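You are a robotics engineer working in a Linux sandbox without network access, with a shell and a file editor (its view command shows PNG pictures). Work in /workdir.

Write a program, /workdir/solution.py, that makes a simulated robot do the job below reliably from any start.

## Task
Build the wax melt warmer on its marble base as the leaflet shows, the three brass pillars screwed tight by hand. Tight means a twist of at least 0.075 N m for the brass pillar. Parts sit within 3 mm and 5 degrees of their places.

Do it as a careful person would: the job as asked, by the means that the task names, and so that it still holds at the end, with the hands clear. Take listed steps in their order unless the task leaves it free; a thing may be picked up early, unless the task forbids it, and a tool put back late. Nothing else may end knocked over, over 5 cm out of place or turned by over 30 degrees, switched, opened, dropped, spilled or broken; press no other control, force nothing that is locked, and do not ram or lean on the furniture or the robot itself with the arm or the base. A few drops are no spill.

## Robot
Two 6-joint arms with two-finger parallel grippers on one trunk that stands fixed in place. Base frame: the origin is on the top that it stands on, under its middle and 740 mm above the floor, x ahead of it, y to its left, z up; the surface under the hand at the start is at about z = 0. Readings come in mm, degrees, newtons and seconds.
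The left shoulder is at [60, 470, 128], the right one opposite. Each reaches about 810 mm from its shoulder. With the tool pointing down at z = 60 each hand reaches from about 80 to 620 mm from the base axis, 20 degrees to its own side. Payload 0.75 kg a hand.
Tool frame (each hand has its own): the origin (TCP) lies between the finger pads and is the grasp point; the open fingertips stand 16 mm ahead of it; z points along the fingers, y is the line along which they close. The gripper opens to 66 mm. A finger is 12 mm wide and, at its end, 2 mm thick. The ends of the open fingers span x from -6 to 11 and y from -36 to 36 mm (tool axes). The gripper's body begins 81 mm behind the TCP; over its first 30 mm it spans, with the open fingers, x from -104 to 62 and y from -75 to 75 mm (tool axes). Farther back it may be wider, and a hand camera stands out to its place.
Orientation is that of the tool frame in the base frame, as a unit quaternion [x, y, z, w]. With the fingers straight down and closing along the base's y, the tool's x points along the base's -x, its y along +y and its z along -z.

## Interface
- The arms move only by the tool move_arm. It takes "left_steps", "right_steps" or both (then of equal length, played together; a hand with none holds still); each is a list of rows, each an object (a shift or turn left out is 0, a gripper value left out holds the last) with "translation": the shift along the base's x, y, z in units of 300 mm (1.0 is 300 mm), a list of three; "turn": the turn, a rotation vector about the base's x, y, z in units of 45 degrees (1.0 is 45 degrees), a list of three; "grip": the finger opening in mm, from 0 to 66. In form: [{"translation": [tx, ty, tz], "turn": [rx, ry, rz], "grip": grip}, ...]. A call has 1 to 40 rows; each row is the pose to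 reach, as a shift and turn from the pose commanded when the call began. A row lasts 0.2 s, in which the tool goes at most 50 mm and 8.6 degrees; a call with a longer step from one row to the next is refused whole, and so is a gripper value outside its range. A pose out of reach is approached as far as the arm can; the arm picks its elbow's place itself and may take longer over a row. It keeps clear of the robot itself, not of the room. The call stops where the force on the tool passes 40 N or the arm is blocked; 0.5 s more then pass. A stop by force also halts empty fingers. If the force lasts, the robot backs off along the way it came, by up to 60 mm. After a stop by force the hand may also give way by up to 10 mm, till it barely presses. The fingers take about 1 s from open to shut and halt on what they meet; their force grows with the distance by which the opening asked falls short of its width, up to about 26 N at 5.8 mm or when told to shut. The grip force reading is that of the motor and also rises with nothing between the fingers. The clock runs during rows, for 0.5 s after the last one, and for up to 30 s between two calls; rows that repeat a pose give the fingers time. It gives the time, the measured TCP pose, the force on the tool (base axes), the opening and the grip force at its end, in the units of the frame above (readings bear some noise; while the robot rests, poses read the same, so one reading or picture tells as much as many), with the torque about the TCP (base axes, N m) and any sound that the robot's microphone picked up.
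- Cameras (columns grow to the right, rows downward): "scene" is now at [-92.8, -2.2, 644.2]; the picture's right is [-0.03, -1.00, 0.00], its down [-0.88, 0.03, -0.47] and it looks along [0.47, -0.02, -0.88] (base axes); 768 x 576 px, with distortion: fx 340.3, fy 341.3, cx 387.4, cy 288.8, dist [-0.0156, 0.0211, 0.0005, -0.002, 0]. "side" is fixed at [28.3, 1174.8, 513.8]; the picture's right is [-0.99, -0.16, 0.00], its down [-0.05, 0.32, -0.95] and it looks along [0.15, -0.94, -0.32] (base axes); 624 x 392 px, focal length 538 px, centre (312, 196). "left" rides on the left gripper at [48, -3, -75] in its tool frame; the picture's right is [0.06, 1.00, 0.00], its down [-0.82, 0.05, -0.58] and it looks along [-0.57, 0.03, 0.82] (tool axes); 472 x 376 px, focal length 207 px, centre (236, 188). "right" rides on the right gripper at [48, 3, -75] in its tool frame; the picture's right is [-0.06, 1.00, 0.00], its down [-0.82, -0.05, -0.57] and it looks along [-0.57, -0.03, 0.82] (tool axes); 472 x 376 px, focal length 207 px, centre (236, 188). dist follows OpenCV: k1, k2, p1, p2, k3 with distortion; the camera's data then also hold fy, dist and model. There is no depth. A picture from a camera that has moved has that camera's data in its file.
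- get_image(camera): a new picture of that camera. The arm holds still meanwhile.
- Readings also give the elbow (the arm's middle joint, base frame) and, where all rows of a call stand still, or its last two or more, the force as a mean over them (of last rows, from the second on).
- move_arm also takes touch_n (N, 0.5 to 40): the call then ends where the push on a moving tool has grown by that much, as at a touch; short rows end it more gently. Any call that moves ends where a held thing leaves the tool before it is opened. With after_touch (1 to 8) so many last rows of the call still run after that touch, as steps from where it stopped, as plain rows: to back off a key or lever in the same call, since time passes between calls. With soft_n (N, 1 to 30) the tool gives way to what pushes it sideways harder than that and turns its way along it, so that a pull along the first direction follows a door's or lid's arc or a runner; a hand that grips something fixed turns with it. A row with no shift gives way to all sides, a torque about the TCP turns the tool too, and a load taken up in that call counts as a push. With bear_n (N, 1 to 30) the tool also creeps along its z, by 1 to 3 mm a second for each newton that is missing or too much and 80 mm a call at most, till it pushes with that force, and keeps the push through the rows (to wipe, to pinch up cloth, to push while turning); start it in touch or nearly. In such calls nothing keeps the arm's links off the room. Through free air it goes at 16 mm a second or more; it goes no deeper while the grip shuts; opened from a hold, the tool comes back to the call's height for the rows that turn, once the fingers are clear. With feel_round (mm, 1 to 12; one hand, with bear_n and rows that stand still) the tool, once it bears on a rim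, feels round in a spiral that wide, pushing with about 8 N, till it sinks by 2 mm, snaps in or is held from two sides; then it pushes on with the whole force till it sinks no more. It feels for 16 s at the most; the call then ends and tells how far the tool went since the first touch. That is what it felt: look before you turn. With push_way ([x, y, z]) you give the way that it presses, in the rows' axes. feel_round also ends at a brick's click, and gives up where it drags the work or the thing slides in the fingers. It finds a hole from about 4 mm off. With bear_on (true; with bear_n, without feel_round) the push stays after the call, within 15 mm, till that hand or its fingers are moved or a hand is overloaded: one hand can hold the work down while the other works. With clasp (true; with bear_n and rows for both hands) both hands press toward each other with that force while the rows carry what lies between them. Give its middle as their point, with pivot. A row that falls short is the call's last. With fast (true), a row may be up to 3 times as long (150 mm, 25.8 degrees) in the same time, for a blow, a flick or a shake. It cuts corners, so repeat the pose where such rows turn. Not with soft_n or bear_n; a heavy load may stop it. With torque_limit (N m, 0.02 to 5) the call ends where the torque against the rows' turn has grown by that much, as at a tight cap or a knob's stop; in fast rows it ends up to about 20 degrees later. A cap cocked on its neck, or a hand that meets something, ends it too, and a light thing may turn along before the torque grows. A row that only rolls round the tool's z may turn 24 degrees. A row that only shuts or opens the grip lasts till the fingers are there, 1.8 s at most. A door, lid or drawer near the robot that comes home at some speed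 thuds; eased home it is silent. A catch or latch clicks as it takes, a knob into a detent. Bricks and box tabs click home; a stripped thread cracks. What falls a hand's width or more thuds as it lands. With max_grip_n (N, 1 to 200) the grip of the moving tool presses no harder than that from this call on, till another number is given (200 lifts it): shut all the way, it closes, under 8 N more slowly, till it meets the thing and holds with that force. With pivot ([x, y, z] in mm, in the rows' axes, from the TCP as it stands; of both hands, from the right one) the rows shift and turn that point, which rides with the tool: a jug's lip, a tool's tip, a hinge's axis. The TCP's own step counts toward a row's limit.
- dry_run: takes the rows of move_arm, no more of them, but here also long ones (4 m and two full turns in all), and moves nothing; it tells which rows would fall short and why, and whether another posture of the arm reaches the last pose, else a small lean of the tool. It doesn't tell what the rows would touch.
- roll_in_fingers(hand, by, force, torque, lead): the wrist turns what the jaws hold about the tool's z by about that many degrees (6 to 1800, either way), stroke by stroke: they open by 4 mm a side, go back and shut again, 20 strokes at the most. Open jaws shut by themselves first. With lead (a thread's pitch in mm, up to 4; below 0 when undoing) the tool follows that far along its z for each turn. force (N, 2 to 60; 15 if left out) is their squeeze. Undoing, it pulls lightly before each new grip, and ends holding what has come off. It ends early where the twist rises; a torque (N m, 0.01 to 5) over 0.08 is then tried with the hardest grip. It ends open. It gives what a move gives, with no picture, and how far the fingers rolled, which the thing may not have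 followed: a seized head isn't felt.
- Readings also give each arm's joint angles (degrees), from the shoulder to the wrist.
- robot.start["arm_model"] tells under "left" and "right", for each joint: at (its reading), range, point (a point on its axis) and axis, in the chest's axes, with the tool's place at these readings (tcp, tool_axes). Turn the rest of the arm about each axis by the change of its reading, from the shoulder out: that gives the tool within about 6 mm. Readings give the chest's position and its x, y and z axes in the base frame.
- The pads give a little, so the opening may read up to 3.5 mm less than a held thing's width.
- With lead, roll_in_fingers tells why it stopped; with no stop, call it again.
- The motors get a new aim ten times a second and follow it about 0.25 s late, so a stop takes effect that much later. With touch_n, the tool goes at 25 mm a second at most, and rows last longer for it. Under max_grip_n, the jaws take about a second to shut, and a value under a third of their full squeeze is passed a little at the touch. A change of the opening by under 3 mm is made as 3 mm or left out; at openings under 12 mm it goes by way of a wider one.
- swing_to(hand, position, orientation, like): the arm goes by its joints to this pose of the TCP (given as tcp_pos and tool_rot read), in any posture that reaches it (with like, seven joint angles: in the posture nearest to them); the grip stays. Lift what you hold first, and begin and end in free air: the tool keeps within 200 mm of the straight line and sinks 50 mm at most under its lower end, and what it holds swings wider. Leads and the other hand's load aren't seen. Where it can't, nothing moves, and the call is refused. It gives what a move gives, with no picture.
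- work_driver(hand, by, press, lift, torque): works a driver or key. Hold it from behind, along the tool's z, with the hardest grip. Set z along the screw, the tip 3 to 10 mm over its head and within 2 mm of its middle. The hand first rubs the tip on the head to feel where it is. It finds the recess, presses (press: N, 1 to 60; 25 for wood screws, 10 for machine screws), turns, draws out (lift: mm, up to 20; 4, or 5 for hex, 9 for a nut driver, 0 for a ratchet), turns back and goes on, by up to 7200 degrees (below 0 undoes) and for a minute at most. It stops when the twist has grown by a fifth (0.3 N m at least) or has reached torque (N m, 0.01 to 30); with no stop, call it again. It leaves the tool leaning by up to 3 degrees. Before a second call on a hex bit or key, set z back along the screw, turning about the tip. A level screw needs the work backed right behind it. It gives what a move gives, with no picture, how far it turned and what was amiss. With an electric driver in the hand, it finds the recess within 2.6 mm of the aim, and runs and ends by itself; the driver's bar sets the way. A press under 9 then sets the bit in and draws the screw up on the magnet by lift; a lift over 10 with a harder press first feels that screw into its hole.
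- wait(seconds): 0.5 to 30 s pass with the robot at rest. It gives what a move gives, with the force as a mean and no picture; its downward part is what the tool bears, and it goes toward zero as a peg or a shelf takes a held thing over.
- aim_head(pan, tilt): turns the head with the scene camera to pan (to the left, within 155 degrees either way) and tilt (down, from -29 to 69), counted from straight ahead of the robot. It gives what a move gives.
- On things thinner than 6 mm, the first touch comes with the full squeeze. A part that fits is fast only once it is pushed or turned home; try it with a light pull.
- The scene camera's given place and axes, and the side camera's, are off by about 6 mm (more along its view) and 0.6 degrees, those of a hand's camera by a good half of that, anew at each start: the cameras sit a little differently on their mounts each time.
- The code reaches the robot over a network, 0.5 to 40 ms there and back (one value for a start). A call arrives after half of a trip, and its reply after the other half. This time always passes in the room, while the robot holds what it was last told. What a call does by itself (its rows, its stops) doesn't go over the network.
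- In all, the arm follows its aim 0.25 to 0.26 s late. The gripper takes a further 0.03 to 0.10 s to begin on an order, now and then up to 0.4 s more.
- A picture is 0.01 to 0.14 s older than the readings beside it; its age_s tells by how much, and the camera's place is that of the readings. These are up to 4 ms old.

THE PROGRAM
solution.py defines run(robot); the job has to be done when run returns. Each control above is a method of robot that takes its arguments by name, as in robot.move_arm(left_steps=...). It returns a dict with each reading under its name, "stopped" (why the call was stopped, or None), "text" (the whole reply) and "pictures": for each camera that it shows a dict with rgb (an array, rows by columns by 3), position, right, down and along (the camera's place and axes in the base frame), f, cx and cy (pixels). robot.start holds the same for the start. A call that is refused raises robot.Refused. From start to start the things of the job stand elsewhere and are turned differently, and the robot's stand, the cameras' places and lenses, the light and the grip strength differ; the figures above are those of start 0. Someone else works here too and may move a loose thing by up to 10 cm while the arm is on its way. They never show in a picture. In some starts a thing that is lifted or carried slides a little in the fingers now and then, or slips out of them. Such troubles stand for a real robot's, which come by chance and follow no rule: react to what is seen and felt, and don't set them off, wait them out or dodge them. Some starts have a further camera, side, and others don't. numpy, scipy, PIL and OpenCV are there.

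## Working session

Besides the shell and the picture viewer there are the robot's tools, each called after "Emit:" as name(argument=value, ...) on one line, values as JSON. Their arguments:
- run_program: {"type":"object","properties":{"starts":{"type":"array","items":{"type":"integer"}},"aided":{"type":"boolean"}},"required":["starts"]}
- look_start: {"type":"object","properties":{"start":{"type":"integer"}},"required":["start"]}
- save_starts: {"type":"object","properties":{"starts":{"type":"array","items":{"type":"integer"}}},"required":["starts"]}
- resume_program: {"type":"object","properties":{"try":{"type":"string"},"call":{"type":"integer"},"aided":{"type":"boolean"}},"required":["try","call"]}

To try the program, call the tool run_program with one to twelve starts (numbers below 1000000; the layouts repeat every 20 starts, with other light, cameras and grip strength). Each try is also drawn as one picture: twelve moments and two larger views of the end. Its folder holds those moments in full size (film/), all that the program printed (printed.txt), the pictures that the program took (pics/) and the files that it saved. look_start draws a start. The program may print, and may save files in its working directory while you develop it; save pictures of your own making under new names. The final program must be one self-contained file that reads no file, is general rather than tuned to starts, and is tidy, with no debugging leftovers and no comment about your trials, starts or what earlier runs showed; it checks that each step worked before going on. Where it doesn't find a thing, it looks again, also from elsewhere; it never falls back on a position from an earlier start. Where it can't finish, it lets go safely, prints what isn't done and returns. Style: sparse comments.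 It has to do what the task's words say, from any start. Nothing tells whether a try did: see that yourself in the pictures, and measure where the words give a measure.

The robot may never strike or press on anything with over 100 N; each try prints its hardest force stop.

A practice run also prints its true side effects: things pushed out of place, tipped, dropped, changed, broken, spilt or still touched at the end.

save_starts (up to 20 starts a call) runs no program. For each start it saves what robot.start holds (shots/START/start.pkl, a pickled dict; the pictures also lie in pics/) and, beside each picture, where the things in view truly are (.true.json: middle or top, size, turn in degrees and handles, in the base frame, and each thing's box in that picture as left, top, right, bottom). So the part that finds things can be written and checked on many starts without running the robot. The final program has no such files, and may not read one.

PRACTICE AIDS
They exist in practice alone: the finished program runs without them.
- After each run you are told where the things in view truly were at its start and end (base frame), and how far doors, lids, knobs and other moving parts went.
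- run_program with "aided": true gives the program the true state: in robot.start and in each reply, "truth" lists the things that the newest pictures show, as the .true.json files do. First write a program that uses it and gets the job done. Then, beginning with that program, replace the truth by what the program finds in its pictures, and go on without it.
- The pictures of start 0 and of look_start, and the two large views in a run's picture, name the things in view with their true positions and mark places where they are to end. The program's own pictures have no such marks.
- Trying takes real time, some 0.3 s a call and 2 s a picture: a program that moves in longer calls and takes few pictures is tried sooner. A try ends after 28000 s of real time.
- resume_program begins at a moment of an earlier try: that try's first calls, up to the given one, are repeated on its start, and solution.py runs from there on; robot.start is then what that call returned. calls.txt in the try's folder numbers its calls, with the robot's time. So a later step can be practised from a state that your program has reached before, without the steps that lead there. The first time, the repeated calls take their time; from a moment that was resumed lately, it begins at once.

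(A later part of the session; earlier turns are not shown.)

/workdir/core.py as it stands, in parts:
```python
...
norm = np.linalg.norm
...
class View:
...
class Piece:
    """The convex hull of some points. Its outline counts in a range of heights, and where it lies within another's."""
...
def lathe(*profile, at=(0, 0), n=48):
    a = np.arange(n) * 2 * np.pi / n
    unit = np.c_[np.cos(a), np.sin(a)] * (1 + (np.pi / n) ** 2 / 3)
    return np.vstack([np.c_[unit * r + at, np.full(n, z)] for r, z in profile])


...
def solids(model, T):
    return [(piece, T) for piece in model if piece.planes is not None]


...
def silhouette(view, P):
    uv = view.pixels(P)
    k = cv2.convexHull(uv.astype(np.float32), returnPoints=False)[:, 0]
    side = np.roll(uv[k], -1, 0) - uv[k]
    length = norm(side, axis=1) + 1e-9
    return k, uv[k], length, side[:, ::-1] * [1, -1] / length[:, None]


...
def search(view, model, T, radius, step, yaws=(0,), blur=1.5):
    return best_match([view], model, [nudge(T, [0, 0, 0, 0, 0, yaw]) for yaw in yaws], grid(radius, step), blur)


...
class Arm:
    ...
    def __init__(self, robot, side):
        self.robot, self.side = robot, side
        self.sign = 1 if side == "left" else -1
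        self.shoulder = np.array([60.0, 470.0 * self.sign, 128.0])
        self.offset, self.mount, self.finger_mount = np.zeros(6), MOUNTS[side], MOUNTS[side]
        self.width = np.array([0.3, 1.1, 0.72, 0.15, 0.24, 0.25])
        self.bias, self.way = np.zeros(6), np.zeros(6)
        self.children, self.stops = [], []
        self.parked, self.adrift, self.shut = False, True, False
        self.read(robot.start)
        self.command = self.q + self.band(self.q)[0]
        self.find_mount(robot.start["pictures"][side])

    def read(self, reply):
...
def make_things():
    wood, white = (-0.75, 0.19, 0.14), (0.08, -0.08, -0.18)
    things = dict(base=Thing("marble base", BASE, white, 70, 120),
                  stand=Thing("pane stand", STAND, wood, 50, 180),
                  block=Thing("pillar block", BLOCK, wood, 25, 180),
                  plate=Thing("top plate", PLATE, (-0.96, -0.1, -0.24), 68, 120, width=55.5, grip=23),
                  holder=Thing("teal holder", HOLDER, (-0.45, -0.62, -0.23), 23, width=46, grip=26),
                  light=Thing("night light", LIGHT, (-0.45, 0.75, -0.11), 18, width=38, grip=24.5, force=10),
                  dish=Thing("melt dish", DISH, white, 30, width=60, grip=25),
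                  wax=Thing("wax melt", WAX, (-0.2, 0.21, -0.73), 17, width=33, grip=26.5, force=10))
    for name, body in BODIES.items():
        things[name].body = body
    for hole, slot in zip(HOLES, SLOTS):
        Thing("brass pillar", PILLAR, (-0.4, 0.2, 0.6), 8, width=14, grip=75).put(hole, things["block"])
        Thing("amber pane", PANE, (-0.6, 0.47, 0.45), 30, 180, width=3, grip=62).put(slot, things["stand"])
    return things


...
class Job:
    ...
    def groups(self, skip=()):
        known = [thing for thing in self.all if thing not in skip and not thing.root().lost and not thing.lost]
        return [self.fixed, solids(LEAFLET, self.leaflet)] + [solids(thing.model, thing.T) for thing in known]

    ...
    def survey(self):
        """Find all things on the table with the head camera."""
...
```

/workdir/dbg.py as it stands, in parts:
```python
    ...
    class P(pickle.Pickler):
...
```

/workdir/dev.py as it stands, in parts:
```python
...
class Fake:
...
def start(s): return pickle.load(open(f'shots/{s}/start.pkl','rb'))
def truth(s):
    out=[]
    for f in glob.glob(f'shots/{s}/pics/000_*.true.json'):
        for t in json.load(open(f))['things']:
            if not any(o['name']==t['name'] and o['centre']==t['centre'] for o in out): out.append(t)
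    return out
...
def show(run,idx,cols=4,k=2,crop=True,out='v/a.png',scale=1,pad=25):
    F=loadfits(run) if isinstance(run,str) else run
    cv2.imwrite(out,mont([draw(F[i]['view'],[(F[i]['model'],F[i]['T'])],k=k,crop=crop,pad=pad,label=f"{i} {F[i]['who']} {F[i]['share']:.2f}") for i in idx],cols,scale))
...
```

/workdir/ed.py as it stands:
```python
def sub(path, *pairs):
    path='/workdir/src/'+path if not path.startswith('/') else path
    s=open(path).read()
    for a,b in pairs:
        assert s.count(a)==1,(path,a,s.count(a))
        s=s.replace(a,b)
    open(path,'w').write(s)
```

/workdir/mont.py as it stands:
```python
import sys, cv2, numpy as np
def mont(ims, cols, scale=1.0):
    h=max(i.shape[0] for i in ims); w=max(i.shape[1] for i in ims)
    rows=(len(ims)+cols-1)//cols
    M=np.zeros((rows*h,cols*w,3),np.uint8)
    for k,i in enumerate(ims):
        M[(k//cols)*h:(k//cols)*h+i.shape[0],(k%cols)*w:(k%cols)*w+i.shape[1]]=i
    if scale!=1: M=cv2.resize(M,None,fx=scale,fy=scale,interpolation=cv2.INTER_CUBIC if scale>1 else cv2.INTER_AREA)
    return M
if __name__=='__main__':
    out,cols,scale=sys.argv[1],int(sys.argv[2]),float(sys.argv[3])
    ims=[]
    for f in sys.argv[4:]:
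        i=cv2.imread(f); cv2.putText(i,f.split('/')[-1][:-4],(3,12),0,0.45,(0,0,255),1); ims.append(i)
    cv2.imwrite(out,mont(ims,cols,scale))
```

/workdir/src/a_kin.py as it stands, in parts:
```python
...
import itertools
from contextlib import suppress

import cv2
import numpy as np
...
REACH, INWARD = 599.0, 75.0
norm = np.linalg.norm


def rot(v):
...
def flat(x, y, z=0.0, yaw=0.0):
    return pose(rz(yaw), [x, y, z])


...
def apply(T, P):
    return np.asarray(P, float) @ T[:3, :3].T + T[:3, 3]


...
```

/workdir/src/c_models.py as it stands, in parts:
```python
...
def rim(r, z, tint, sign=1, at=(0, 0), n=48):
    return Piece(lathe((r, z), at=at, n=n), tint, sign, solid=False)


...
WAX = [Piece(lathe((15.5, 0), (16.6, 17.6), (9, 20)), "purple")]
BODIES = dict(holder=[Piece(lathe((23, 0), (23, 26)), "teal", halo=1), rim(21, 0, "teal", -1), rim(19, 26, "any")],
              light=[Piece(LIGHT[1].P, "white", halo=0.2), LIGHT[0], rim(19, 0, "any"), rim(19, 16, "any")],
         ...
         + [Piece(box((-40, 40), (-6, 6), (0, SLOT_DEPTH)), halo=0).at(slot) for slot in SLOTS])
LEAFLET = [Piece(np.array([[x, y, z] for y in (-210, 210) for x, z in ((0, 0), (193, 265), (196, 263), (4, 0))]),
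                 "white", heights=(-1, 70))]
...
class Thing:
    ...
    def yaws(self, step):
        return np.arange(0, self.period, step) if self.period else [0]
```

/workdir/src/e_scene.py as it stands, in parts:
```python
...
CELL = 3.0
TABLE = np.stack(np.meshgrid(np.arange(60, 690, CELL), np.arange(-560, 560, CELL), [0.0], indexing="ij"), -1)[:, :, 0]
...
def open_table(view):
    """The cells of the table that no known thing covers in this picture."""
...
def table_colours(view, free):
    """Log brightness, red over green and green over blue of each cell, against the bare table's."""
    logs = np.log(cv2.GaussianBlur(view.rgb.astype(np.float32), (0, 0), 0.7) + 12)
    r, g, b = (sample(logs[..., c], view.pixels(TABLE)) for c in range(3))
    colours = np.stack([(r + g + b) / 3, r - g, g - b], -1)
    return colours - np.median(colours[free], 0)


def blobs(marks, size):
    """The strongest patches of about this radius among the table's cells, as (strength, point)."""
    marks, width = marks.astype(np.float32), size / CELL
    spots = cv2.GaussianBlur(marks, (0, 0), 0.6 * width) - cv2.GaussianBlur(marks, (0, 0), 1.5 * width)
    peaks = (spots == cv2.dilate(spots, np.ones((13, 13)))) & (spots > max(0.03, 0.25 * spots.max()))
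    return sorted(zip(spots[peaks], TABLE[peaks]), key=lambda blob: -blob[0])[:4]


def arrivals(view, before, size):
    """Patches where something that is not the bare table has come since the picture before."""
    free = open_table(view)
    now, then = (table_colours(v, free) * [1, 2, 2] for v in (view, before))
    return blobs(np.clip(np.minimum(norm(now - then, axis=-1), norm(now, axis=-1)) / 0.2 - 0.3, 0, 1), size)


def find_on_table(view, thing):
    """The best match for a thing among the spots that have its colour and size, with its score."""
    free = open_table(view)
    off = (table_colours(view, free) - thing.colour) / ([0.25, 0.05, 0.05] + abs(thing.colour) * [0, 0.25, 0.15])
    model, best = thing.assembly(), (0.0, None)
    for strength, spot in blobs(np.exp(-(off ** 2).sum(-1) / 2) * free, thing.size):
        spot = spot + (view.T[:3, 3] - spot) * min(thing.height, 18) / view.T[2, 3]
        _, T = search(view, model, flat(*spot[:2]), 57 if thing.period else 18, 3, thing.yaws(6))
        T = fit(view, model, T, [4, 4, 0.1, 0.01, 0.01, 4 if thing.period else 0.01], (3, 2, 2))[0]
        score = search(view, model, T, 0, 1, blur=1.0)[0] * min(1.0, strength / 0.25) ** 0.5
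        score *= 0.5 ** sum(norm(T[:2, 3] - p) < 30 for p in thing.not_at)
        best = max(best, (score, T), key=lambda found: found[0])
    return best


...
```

View /workdir/v/a.png

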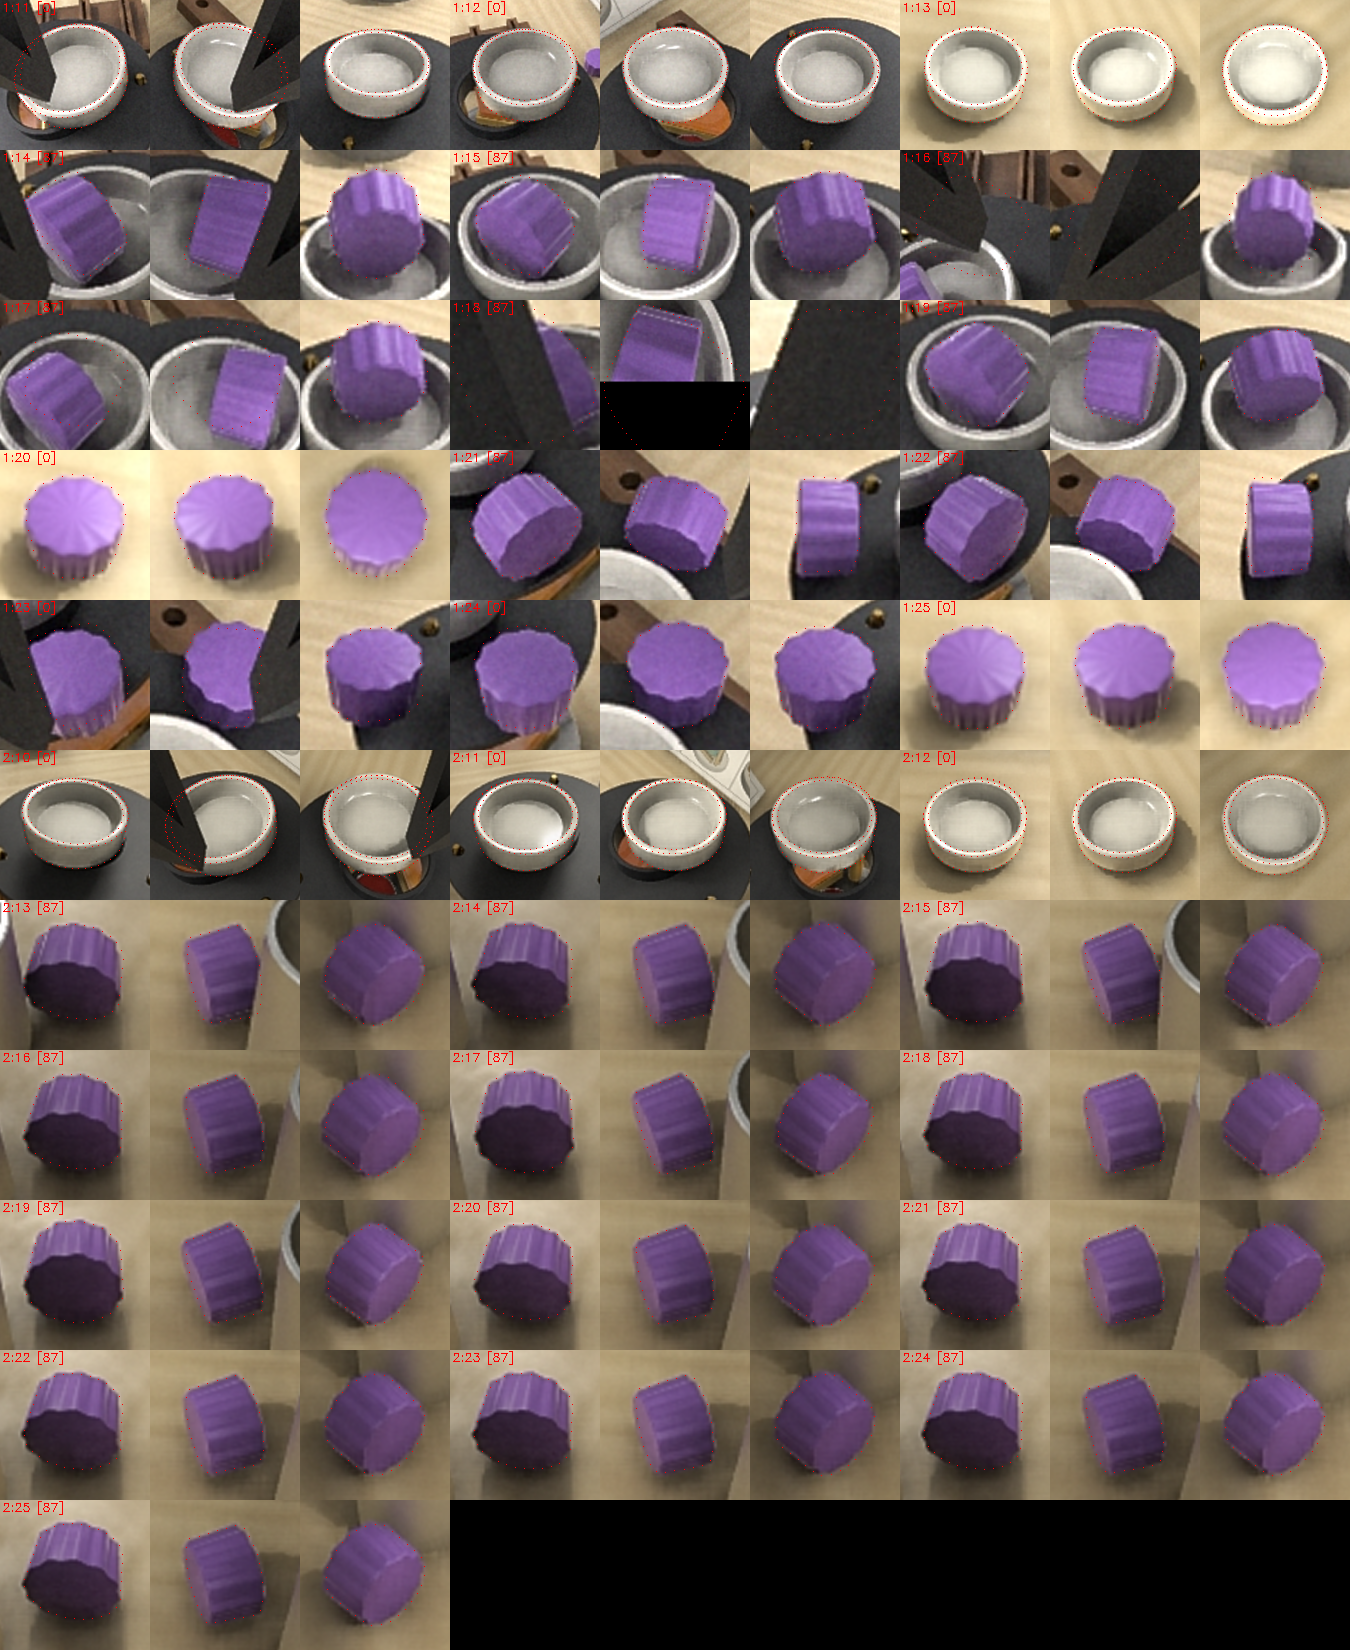

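```bash
cd /workdir; cat > t65.py <<'E'
from dev import *
job=('marble','pillar','pane','top plate','holder','night light','dish','wax melt')
for s in range(20):
    T=truth(s)
    if s==0:
        for t in T: print(t['name'],t['centre'],t.get('size'))
    J=[t for t in T if any(w in t['name'] for w in job)]; C=[t for t in T if t not in J and 'leaflet' not in t['name'] and 'table' not in t['name']]
    d=sorted((round(norm(np.subtract(a['centre'],b['centre'])[:2])),a['name'],b['name'],b['size'][2]) for a in J for b in C)
    print(s,len(C),d[:2])
ims=[np.ascontiguousarray(start(s)['pictures']['scene']['rgb'][...,::-1]) for s in (0,2,7,13)]
cv2.imwrite('v/a.png',mont(ims,2,1))
E
python3 t65.py
```

```text
marble warmer base [308.0, -23.0, 15.0] [140.0, 140.0, 30.0]
teal tealight holder [176.0, 288.0, 13.0] [46.0, 46.0, 26.0]
red night light [179.0, -16.0, 11.0] [38.0, 38.0, 21.0]
amber pane [302.0, 141.0, 48.0] [68.0, 3.0, 76.0]
amber pane [350.0, 157.0, 48.0] [68.0, 3.0, 76.0]
amber pane [397.0, 173.0, 48.0] [68.0, 3.0, 76.0]
black top plate [121.0, -243.0, 9.0] [135.0, 136.0, 17.0]
white melt dish [482.0, -301.0, 11.0] [60.0, 60.0, 22.0]
purple wax melt [301.0, 278.0, 10.0] [33.0, 33.0, 20.0]
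brass pillar [286.0, -165.0, 59.0] [14.0, 14.0, 105.0]
brass pillar [336.0, -159.0, 59.0] [14.0, 14.0, 105.0]
brass pillar [386.0, -154.0, 59.0] [14.0, 14.0, 105.0]
pane stand [350.0, 157.0, 12.0] [90.0, 150.0, 24.0]
warmer leaflet [578.0, 63.0, 133.0] [420.0, 193.0, 265.0]
pillar block [336.0, -159.0, 11.0] [42.0, 150.0, 22.0]
medium mould tube [323.0, -430.0, 40.0] [43.0, 43.0, 80.0]
0 1 [(205, 'white melt dish', 'medium mould tube', 80.0), (268, 'brass pillar', 'medium mould tube', 80.0)]
1 2 [(138, 'black top plate', 'medium mould tube', 80.0), (183, 'black top plate', 'wide mould tube', 62.0)]
2 3 [(126, 'black top plate', 'wide mould tube', 62.0), (149, 'black top plate', 'medium mould tube', 80.0)]
3 1 [(131, 'white melt dish', 'medium mould tube', 80.0), (225, 'black top plate', 'medium mould tube', 80.0)]
4 2 [(138, 'black top plate', 'medium mould tube', 80.0), (159, 'black top plate', 'wide mould tube', 62.0)]
5 1 [(154, 'black top plate', 'medium mould tube', 80.0), (199, 'white melt dish', 'medium mould tube', 80.0)]
6 1 [(139, 'black top plate', 'wide mould tube', 62.0), (267, 'brass pillar', 'wide mould tube', 62.0)]
7 1 [(249, 'white melt dish', 'medium mould tube', 80.0), (256, 'brass pillar', 'medium mould tube', 80.0)]
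8 2 [(114, 'black top plate', 'medium mould tube', 80.0), (164, 'black top plate', 'wide mould tube', 62.0)]
9 1 [(215, 'black top plate', 'wide mould tube', 62.0), (270, 'white melt dish', 'wide mould tube', 62.0)]
10 2 [(145, 'black top plate', 'medium mould tube', 80.0), (175, 'white melt dish', 'slim mould tube', 100.0)]
11 2 [(144, 'white melt dish', 'medium mould tube', 80.0), (209, 'white melt dish', 'wide mould tube', 62.0)]
12 2 [(123, 'black top plate', 'wide mould tube', 62.0), (175, 'white melt dish', 'medium mould tube', 80.0)]
13 2 [(144, 'white melt dish', 'slim mould tube', 100.0), (160, 'white melt dish', 'medium mould tube', 80.0)]
14 3 [(155, 'black top plate', 'wide mould tube', 62.0), (156, 'black top plate', 'medium mould tube', 80.0)]
15 3 [(143, 'white melt dish', 'wide mould tube', 62.0), (147, 'white melt dish', 'medium mould tube', 80.0)]
16 2 [(166, 'black top plate', 'wide mould tube', 62.0), (214, 'white melt dish', 'medium mould tube', 80.0)]
17 1 [(149, 'black top plate', 'medium mould tube', 80.0), (218, 'white melt dish', 'medium mould tube', 80.0)]
18 2 [(153, 'black top plate', 'wide mould tube', 62.0), (186, 'black top plate', 'medium mould tube', 80.0)]
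19 2 [(136, 'black top plate', 'medium mould tube', 80.0), (145, 'white melt dish', 'slim mould tube', 100.0)]
```

View /workdir/v/a.png

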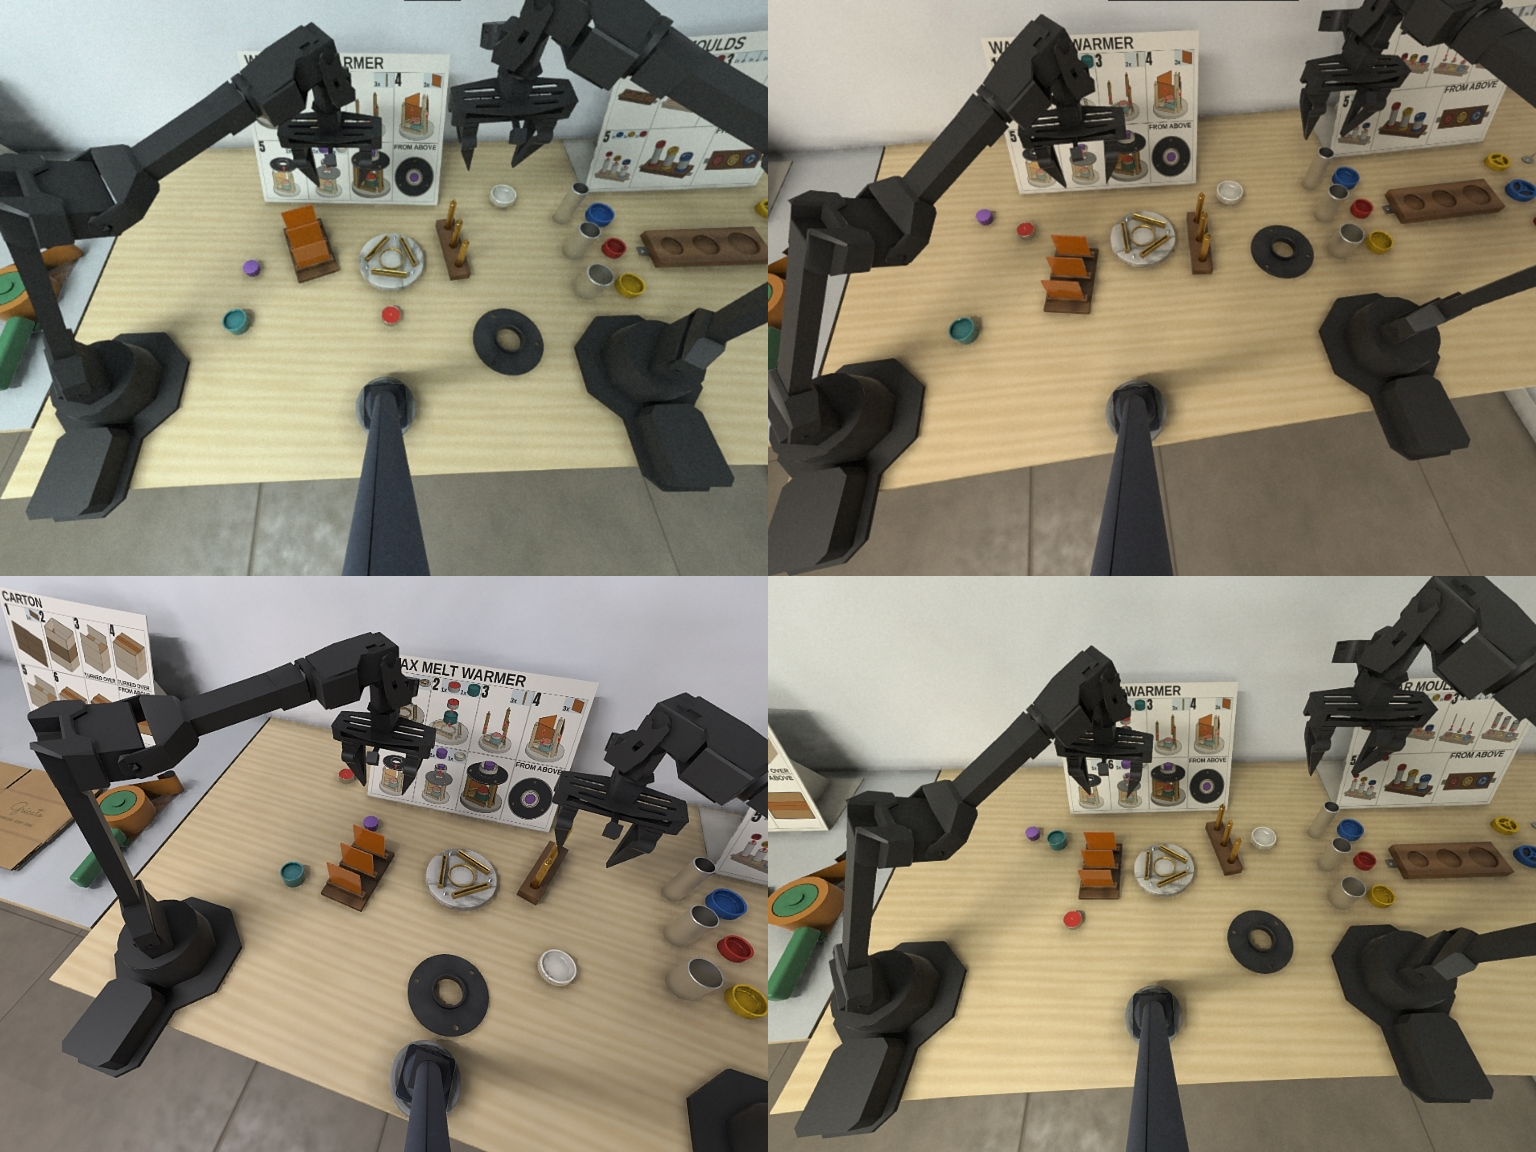

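```bash
cd /workdir; cat > t66.py <<'E'
from dev import *
S={}
for s in range(20):
    for t in truth(s):
        if 'tube' in t['name']: S[t['name']]=t['size']
print(S)
E
python3 t66.py; ls runs/030_start44/pics | head -30; cat runs/030_start44/pics/*scene.json | head -c 900; ls shots | tr '\n' ' '
```

```text
{'medium mould tube': [43.0, 43.0, 80.0], 'wide mould tube': [50.0, 50.0, 62.0], 'slim mould tube': [36.0, 36.0, 100.0]}
000_left.json
000_left.png
000_right.json
000_right.png
000_scene.json
000_scene.png
000_side.json
000_side.png
006_scene.json
006_scene.png
009_left.json
009_left.png
012_left.json
012_left.png
016_left.json
016_left.png
019_left.json
019_left.png
021_left.json
021_left.png
026_right.json
026_right.png
029_right.json
029_right.png
033_right.json
033_right.png
036_right.json
036_right.png
038_right.json
038_right.png
{"position": [-89.2, -1.7, 647.8], "right": [-0.024, -0.9997, 0.0], "down": [-0.8566, 0.0206, -0.5156], "along": [0.5155, -0.0124, -0.8568], "f": 295.6, "cx": 387.4, "cy": 288.8, "fy": 296.4, "dist": [-0.0156, 0.0211, 0.0005, -0.002, 0], "model": "radial", "age_s": 0.042}{"position": [-89.2, -1.7, 647.8], "right": [-0.024, -0.9997, 0.0], "down": [-0.8566, 0.0206, -0.5156], "along": [0.5155, -0.0124, -0.8568], "f": 295.6, "cx": 387.4, "cy": 288.8, "fy": 296.4, "dist": [-0.0156, 0.0211, 0.0005, -0.002, 0], "model": "radial", "age_s": 0.018}{"position": [-89.2, -1.7, 647.8], "right": [-0.024, -0.9997, 0.0], "down": [-0.8566, 0.0206, -0.5156], "along": [0.5155, -0.0124, -0.8568], "f": 295.6, "cx": 387.4, "cy": 288.8, "fy": 296.4, "dist": [-0.0156, 0.0211, 0.0005, -0.002, 0], "model": "radial", "age_s": 0.04}{"position": [-89.2, -1.7, 647.8], "right": [-0.024, -0.9997, 0.0], "down": [-0.8566,0 1 10 11 12 13 14 15 16 17 18 19 2 3 4 5 6 7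 8 9 
```

```bash
cd /workdir; python3 - <<'E'
from ed import sub
sub('c_models.py',("""LEAFLET = [""","""TUBES = [[rim(r - 2, h, "black"), Piece(lathe((r + 3, 0), (r + 3, h), n=12))] for r, h in ((25, 62), (21.5, 80), (18, 100))]
LEAFLET = ["""),
("""rim(21, 0, "teal", -1), rim(19, 26, "any")]""","""rim(19.3, 26, "black")]"""))
sub('e_scene.py',("""def find_on_table(""",'''def find_tubes(view):
    """Solids for the neighbouring job's mirror-walled tubes, which only show by their dark mouths."""
    free, found = open_table(view), []
    for _, spot in blobs((table_colours(view, free)[..., 0] < -0.5) * free, 22, 8):
        feet = [spot + (view.T[:3, 3] - spot) * tube[0].P[0, 2] / view.T[2, 3] for tube in TUBES]
        score, T, tube = max((search(view, tube, flat(*foot[:2]), 12, 1.5) + (tube,) for tube, foot in zip(TUBES, feet)), key=score_of)
        found += solids(tube, T) * bool(score > 0.55)
        if hasattr(view, "dbg"): view.dbg.append((round(score, 2), T[:2, 3].round(), tube[0].P[0, 2]))
    return found


def find_on_table('''),
("def blobs(marks, size):","def blobs(marks, size, count=4):"),("key=lambda blob: -blob[0])[:4]","key=score_of, reverse=True)[:count]"))
sub('a_kin.py',("from contextlib import suppress\n","from contextlib import suppress\nfrom operator import itemgetter\n"),("norm = np.linalg.norm\n","norm = np.linalg.norm\nscore_of = itemgetter(0)\n"))
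E
./build.sh dbg.py; cat > t67.py <<'E'
from dev import *
import sys,os
from PIL import Image
ims=[]
for d in sorted(glob.glob('runs/029_*')+glob.glob('runs/030_*')):
    f=sorted(glob.glob(d+'/pics/*scene.json'))[2]; p=json.load(open(f)); p['rgb']=np.array(Image.open(f[:-4]+'png').convert('RGB'))
    J=Job(Fake(start(0))); v=View(p); J.head_view=lambda: v; J.survey(); v.solids=sum(J.groups(),[]); v.dbg=[]
    t=time.time(); r=find_tubes(v); s=int(d.split('start')[1])%20
    print(s,len(r),'%.1f'%(time.time()-t),[(a,*map(int,b),int(c)) for a,b,c in sorted(v.dbg,key=score_of,reverse=True)[:5]],[(t['centre'][:2],t['size'][2]) for t in truth(s) if 'tube' in t['name']][:1])
    im=np.ascontiguousarray(v.rgb[...,::-1])
    for pc,T in r: cv2.polylines(im,[silhouette(v,apply(T,pc.P))[1].round().astype(np.int32)],True,(0,0,255))
    ims.append(im[100:400,460:768])
cv2.imwrite('v/a.png',mont(ims,6,0.85))
E
python3 t67.py | sed 's/np.float64//g'
```

```text
10 5 0.1 [((0.71), 422, -339, 100), ((0.67), 274, -371, 100), ((0.66), 311, -325, 100), ((0.63), 233, -336, 62), ((0.56), 201, -384, 80)] [([418.0, -330.0], 100.0)]
11 4 0.1 [((0.71), 453, -376, 100), ((0.66), 321, -429, 62), ((0.63), 264, -378, 62), ((0.63), 342, -363, 100), ((0.54), 231, -424, 80)] [([373.0, -380.0], 80.0)]
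13 4 0.1 [((0.71), 400, -417, 100), ((0.68), 275, -466, 62), ((0.62), 292, -402, 100), ((0.61), 205, -407, 80), ((0.54), 371, -475, 62)] [([323.0, -430.0], 80.0)]
14 4 0.1 [((0.7), 423, -418, 100), ((0.68), 295, -466, 62), ((0.61), 311, -402, 100), ((0.59), 225, -406, 80), ((0.52), 395, -476, 62)] [([418.0, -430.0], 100.0)]
15 3 0.0 [((0.72), 472, -476, 100), ((0.65), 270, -463, 80), ((0.65), 337, -521, 62), ((0.43), 250, -520, 62), ((0.3), 396, -500, 62)] [([373.0, -480.0], 80.0)]
16 4 0.1 [((0.7), 460, -334, 100), ((0.67), 325, -388, 62), ((0.63), 271, -334, 62), ((0.63), 348, -321, 100), ((0.54), 235, -385, 80)] [([373.0, -330.0], 80.0)]
17 4 0.1 [((0.69), 421, -381, 100), ((0.68), 289, -432, 62), ((0.61), 228, -382, 62), ((0.59), 307, -366, 100), ((0.53), 198, -427, 80)] [([323.0, -380.0], 80.0)]
19 4 0.1 [((0.71), 425, -333, 100), ((0.66), 293, -388, 62), ((0.65), 313, -320, 100), ((0.63), 233, -332, 62), ((0.53), 200, -381, 80)] [([323.0, -330.0], 80.0)]
14 4 0.1 [((0.71), 429, -424, 100), ((0.69), 299, -472, 62), ((0.61), 229, -412, 80), ((0.61), 316, -410, 100), ((0.55), 397, -481, 62)] [([418.0, -430.0], 100.0)]
0 4 0.1 [((0.71), 417, -444, 100), ((0.67), 283, -488, 62), ((0.6), 212, -427, 80), ((0.59), 302, -425, 100), ((0.51), 596, -186, 80)] [([323.0, -430.0], 80.0)]
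1 7 0.1 [((0.7), 469, -288, 100), ((0.66), 330, -342, 62), ((0.65), 275, -284, 62), ((0.65), 355, -274, 100), ((0.61), 512, -463, 100)] [([373.0, -280.0], 80.0)]
2 3 0.1 [((0.71), 459, -480, 100), ((0.62), 259, -468, 80), ((0.59), 348, -464, 100), ((0.54), 327, -520, 62), ((0.32), 238, -520, 62)] [([373.0, -480.0], 80.0)]
3 5 0.1 [((0.73), 425, -392, 100), ((0.66), 291, -440, 62), ((0.65), 230, -390, 62), ((0.64), 327, -389, 80), ((0.57), 200, -435, 80)] [([323.0, -380.0], 80.0)]
4 4 0.1 [((0.7), 466, -327, 100), ((0.67), 331, -382, 62), ((0.63), 275, -326, 62), ((0.62), 353, -314, 100), ((0.5), 241, -378, 80)] [([373.0, -330.0], 80.0)]
5 5 0.1 [((0.73), 423, -389, 100), ((0.66), 274, -417, 100), ((0.64), 311, -372, 100), ((0.62), 231, -385, 62), ((0.55), 199, -430, 80)] [([323.0, -380.0], 80.0)]
6 5 0.1 [((0.71), 479, -290, 100), ((0.67), 341, -352, 62), ((0.66), 379, -291, 80), ((0.65), 284, -291, 62), ((0.64), 570, -514, 62)] [([278.0, -280.0], 62.0)]
7 5 0.1 [((0.69), 463, -369, 100), ((0.68), 332, -420, 62), ((0.62), 264, -358, 80), ((0.61), 352, -354, 100), ((0.57), 429, -430, 62)] [([373.0, -380.0], 80.0)]
8 4 0.1 [((0.7), 417, -324, 100), ((0.67), 287, -379, 62), ((0.66), 308, -312, 100), ((0.62), 218, -313, 80), ((0.52), 386, -387, 62)] [([323.0, -330.0], 80.0)]
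9 5 0.1 [((0.71), 473, -373, 100), ((0.67), 339, -423, 62), ((0.65), 283, -374, 62), ((0.63), 359, -359, 100), ((0.55), 438, -433, 62)] [([278.0, -380.0], 62.0)]
10 4 0.1 [((0.71), 418, -327, 100), ((0.66), 290, -382, 62), ((0.66), 309, -315, 100), ((0.62), 230, -328, 62), ((0.55), 387, -389, 62)] [([418.0, -330.0], 100.0)]
11 5 0.1 [((0.71), 488, -396, 100), ((0.66), 351, -448, 62), ((0.66), 291, -395, 62), ((0.64), 387, -393, 80), ((0.56), 453, -459, 62)] [([373.0, -380.0], 80.0)]
12 5 0.1 [((0.72), 483, -331, 100), ((0.67), 344, -385, 62), ((0.64), 287, -330, 62), ((0.64), 383, -328, 80), ((0.56), 251, -381, 80)] [([373.0, -330.0], 80.0)]
13 4 0.1 [((0.69), 425, -424, 100), ((0.68), 293, -470, 62), ((0.61), 311, -406, 100), ((0.6), 223, -410, 80), ((0.53), 390, -482, 62)] [([323.0, -430.0], 80.0)]
14 4 0.1 [((0.71), 408, -432, 100), ((0.67), 281, -479, 62), ((0.64), 300, -416, 100), ((0.62), 211, -419, 80), ((0.51), 191, -473, 80)] [([418.0, -430.0], 100.0)]
```

View /workdir/v/a.png

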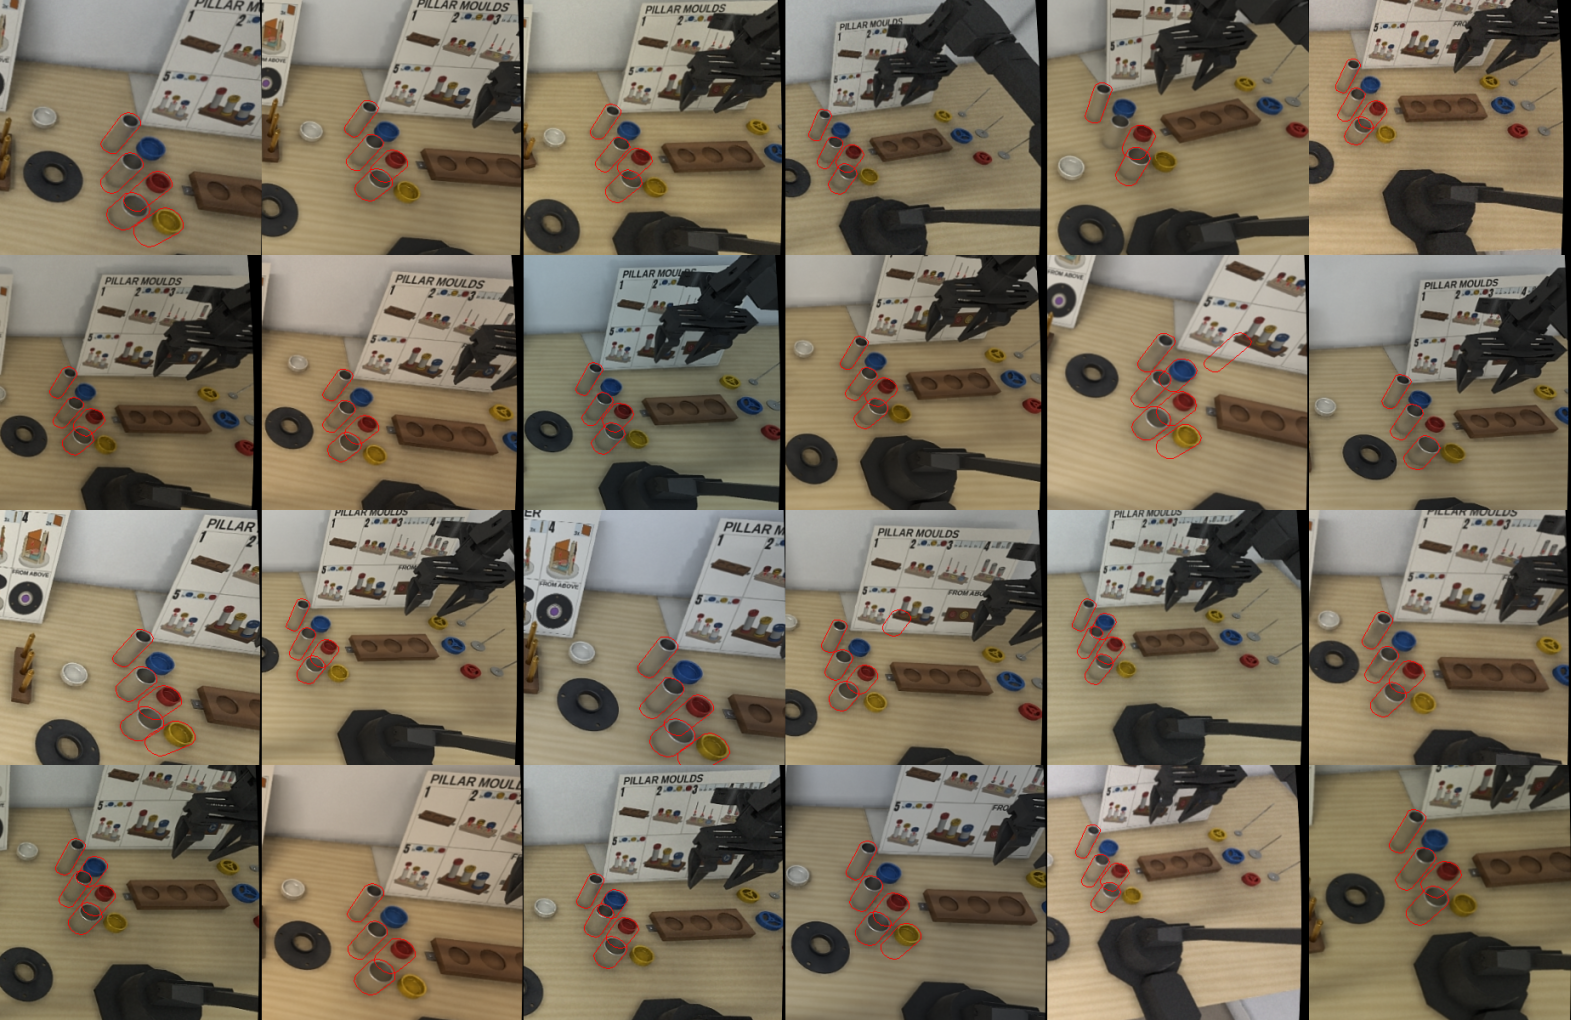

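```bash
cd /workdir; python3 - <<'E'
from ed import sub
import re
s=open('src/e_scene.py').read()
a=s.index('def find_tubes'); b=s.index('def find_on_table')
s=s[:a]+'''def coloured(view, colour):
    """How nearly each open cell of the table has this colour."""
    free = open_table(view)
    off = (table_colours(view, free) - colour) / ([0.25, 0.05, 0.05] + np.abs(colour) * [0, 0.25, 0.15])
    return np.exp(-(off ** 2).sum(-1) / 2) * free


def nearer(view, spot, z):
    """The point at this height that the camera sees in front of a spot on the table."""
    return spot + (view.T[:3, 3] - spot) * z / view.T[2, 3]


def find_tubes(view):
    """Room for the next job's tubes, 60 to 100 high, whose walls mirror the table so that only their mouths show."""
    return [Piece(np.vstack([lathe((26, 0), (26, z), at=nearer(view, spot, z)[:2], n=12) for z in (60, 100)]))
            for strength, spot in blobs(coloured(view, (-0.8, -0.09, -0.2)), 22) if strength > 0.1]


'''+s[b:]
open('src/e_scene.py','w').write(s)
sub('e_scene.py',("""    free = open_table(view)
    off = (table_colours(view, free) - thing.colour) / ([0.25, 0.05, 0.05] + abs(thing.colour) * [0, 0.25, 0.15])
    model, best""","    model, best"),
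("""blobs(np.exp(-(off ** 2).sum(-1) / 2) * free, thing.size):
        spot = spot + (view.T[:3, 3] - spot) * min(thing.height, 18) / view.T[2, 3]
        _, T = search(view, model, flat(*spot[:2]), 57 if thing.period else 18, 3, thing.yaws(6))""",
"""blobs(coloured(view, thing.colour), thing.size):
        T = flat(*nearer(view, spot, min(thing.height, 18))[:2])
        T = search(view, model, T, 57 if thing.period else 18, 3, thing.yaws(6))[1]"""),
("def blobs(marks, size, count=4):","def blobs(marks, size):"),("[:count]","[:4]"))
s=open('src/c_models.py').read()
s=re.sub(r'TUBES = .*\n','',s); open('src/c_models.py','w').write(s)
E
./build.sh dbg.py; cat > t67.py <<'E'
from dev import *
import sys,os
from PIL import Image
ims=[]; C=[]
for d in sorted(glob.glob('runs/029_*')+glob.glob('runs/030_*')):
    f=sorted(glob.glob(d+'/pics/*scene.json'))[2]; p=json.load(open(f)); p['rgb']=np.array(Image.open(f[:-4]+'png').convert('RGB'))
    J=Job(Fake(start(0))); v=View(p); J.head_view=lambda: v; J.survey(); v.solids=sum(J.groups(),[])
    r=find_tubes(v); s=int(d.split('start')[1])%20
    tc=table_colours(v,open_table(v)); B=blobs(coloured(v,(-0.8,-0.09,-0.2)),22)
    for a,q in B[:3]: i,j=((q[:2]-TABLE[0,0,:2])/CELL).round().astype(int); C.append(tc[i-2:i+3,j-2:j+3].mean((0,1)))
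    print(s,len(r),[('%.2f'%a,*map(int,nearer(v,q,80)[:2])) for a,q in B])
    im=np.ascontiguousarray(v.rgb[...,::-1])
    for pc in r: cv2.polylines(im,[silhouette(v,pc.P)[1].round().astype(np.int32)],True,(0,0,255))
    ims.append(im[100:400,460:768])
print(np.percentile(C,[10,50,90],axis=0))
cv2.imwrite('v/a.png',mont(ims,6,0.85))
E
python3 t67.py
```

```text
10 4 [('0.35', 328, -339), ('0.33', 438, -352), ('0.14', 228, -331), ('0.13', 83, 320)]
11 3 [('0.41', 359, -376), ('0.30', 470, -390), ('0.18', 259, -371)]
13 4 [('0.33', 310, -420), ('0.27', 417, -433), ('0.16', 210, -412), ('0.15', 591, -236)]
14 3 [('0.32', 329, -421), ('0.27', 439, -432), ('0.14', 226, -408)]
15 3 [('0.30', 376, -486), ('0.25', 490, -494), ('0.17', 274, -467)]
16 3 [('0.33', 363, -338), ('0.24', 476, -348), ('0.14', 263, -330)]
17 4 [('0.34', 325, -380), ('0.32', 436, -396), ('0.11', 223, -372), ('0.10', 270, -477)]
19 4 [('0.32', 328, -334), ('0.31', 441, -345), ('0.13', 228, -326), ('0.12', 272, -431)]
14 3 [('0.38', 334, -426), ('0.29', 447, -441), ('0.22', 231, -418)]
0 3 [('0.39', 319, -443), ('0.27', 435, -459), ('0.15', 217, -433)]
1 4 [('0.38', 371, -288), ('0.32', 487, -299), ('0.14', 269, -280), ('0.10', 308, -388)]
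2 3 [('0.40', 366, -492), ('0.19', 475, -492), ('0.15', 261, -476)]
3 4 [('0.32', 330, -394), ('0.28', 444, -407), ('0.19', 273, -489), ('0.12', 225, -386)]
4 3 [('0.34', 370, -330), ('0.29', 483, -341), ('0.17', 270, -320), ('0.10', 309, -425)]
5 4 [('0.32', 329, -390), ('0.31', 442, -403), ('0.14', 271, -490), ('0.12', 226, -382)]
6 3 [('0.36', 379, -293), ('0.24', 492, -301), ('0.14', 279, -285)]
7 3 [('0.29', 480, -383), ('0.29', 370, -373), ('0.12', 267, -362)]
8 4 [('0.32', 433, -335), ('0.29', 325, -324), ('0.12', 223, -319), ('0.10', 267, -422)]
9 3 [('0.40', 377, -375), ('0.31', 493, -388), ('0.17', 275, -364)]
10 4 [('0.35', 325, -331), ('0.31', 433, -339), ('0.14', 225, -324), ('0.12', 270, -426)]
11 3 [('0.35', 387, -397), ('0.30', 506, -410), ('0.18', 284, -389), ('0.10', 329, -492)]
12 4 [('0.40', 383, -332), ('0.30', 501, -345), ('0.19', 280, -324), ('0.10', 322, -429)]
13 3 [('0.33', 442, -441), ('0.33', 329, -425), ('0.13', 224, -412)]
14 4 [('0.38', 316, -433), ('0.34', 426, -448), ('0.18', 213, -425), ('0.11', 589, -254)]
[[nan nan nan]
 [nan nan nan]
 [nan nan nan]]/workdir/t67.py:10: RuntimeWarning: Mean of empty slice.
  for a,q in B[:3]: i,j=((q[:2]-TABLE[0,0,:2])/CELL).round().astype(int); C.append(tc[i-2:i+3,j-2:j+3].mean((0,1)))
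numpy/_core/_methods.py:136: RuntimeWarning: invalid value encountered in divide
  ret = um.true_divide(
```

```bash
cd /workdir; cat > t68.py <<'E'
from dev import *
import sys,os
from PIL import Image
V=[]
for d in sorted(glob.glob('runs/029_*')+glob.glob('runs/030_*')+glob.glob('runs/028_*')):
    f=sorted(glob.glob(d+'/pics/*scene.json'))[2]; p=json.load(open(f)); p['rgb']=np.array(Image.open(f[:-4]+'png').convert('RGB'))
    J=Job(Fake(start(0))); v=View(p); J.head_view=lambda: v; J.survey(); v.solids=sum(J.groups(),[]); V.append(v)
for col in [(-0.8,-0.09,-0.2),(-0.65,-0.09,-0.2),(-0.65,-0.08,-0.15),(-0.55,-0.08,-0.15),(-0.65,-0.06,-0.12),(-0.55,-0.09,-0.2)]:
  for size in (18,22):
    R=[blobs(coloured(v,col),size) for v in V]
    S=np.array([[b[0] for b in r]+[0]*(4-len(r)) for r in R])
    bad=[('%.2f'%a,*map(int,nearer(v,q,80)[:2])) for v,r in zip(V,R) for a,q in r if a>0.12 and nearer(v,q,80)[1]>-270]
    print(col,size,S.min(0),np.median(S,0),S.max(0),bad[:5])
E
python3 t68.py
```

```text
(-0.8, -0.09, -0.2) 18 [0.3  0.24 0.13 0.  ] [0.39 0.34 0.16 0.12] [0.46 0.41 0.25 0.15] [('0.16', 86, 320), ('0.15', 583, -236), ('0.14', 589, -254)]
(-0.8, -0.09, -0.2) 22 [0.29 0.19 0.11 0.  ] [0.35 0.3  0.15 0.05] [0.41 0.35 0.22 0.15] [('0.13', 83, 320), ('0.15', 591, -236)]
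(-0.65, -0.09, -0.2) 18 [0.19 0.18 0.13 0.  ] [0.32 0.24 0.2  0.15] [0.39 0.28 0.26 0.21] [('0.29', 591, -238), ('0.21', 589, -257)]
(-0.65, -0.09, -0.2) 22 [0.18 0.17 0.13 0.  ] [0.3  0.21 0.18 0.11] [0.36 0.26 0.24 0.19] [('0.28', 591, -238), ('0.17', 589, -259)]
(-0.65, -0.08, -0.15) 18 [0.31 0.18 0.16 0.  ] [0.38 0.33 0.21 0.18] [0.44 0.38 0.29 0.23] [('0.25', 578, -236), ('0.29', 589, -257)]
(-0.65, -0.08, -0.15) 22 [0.28 0.18 0.16 0.  ] [0.36 0.31 0.2  0.15] [0.42 0.37 0.25 0.22] [('0.23', 583, -238), ('0.25', 589, -257)]
(-0.55, -0.08, -0.15) 18 [0.22 0.16 0.14 0.  ] [0.33 0.26 0.2  0.17] [0.39 0.34 0.26 0.23] [('0.29', 580, -238), ('0.31', 589, -259)]
(-0.55, -0.08, -0.15) 22 [0.22 0.15 0.12 0.  ] [0.3  0.26 0.17 0.15] [0.35 0.31 0.26 0.21] [('0.29', 591, -241), ('0.27', 589, -262)]
(-0.65, -0.06, -0.12) 18 [0.36 0.16 0.   0.  ] [0.42 0.34 0.22 0.14] [0.45 0.38 0.32 0.2 ] [('0.24', 573, -236), ('0.17', 591, -92), ('0.32', 589, -254)]
(-0.65, -0.06, -0.12) 22 [0.36 0.15 0.   0.  ] [0.41 0.32 0.17 0.13] [0.45 0.38 0.29 0.18] [('0.20', 573, -238), ('0.17', 591, -92), ('0.29', 589, -257)]
(-0.55, -0.09, -0.2) 18 [0.15 0.14 0.1  0.  ] [0.24 0.21 0.18 0.16] [0.38 0.26 0.23 0.19] [('0.38', 591, -238), ('0.23', 589, -259)]
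(-0.55, -0.09, -0.2) 22 [0.13 0.13 0.1  0.  ] [0.22 0.19 0.16 0.13] [0.37 0.25 0.2  0.18] [('0.37', 591, -241), ('0.20', 589, -262)]
```

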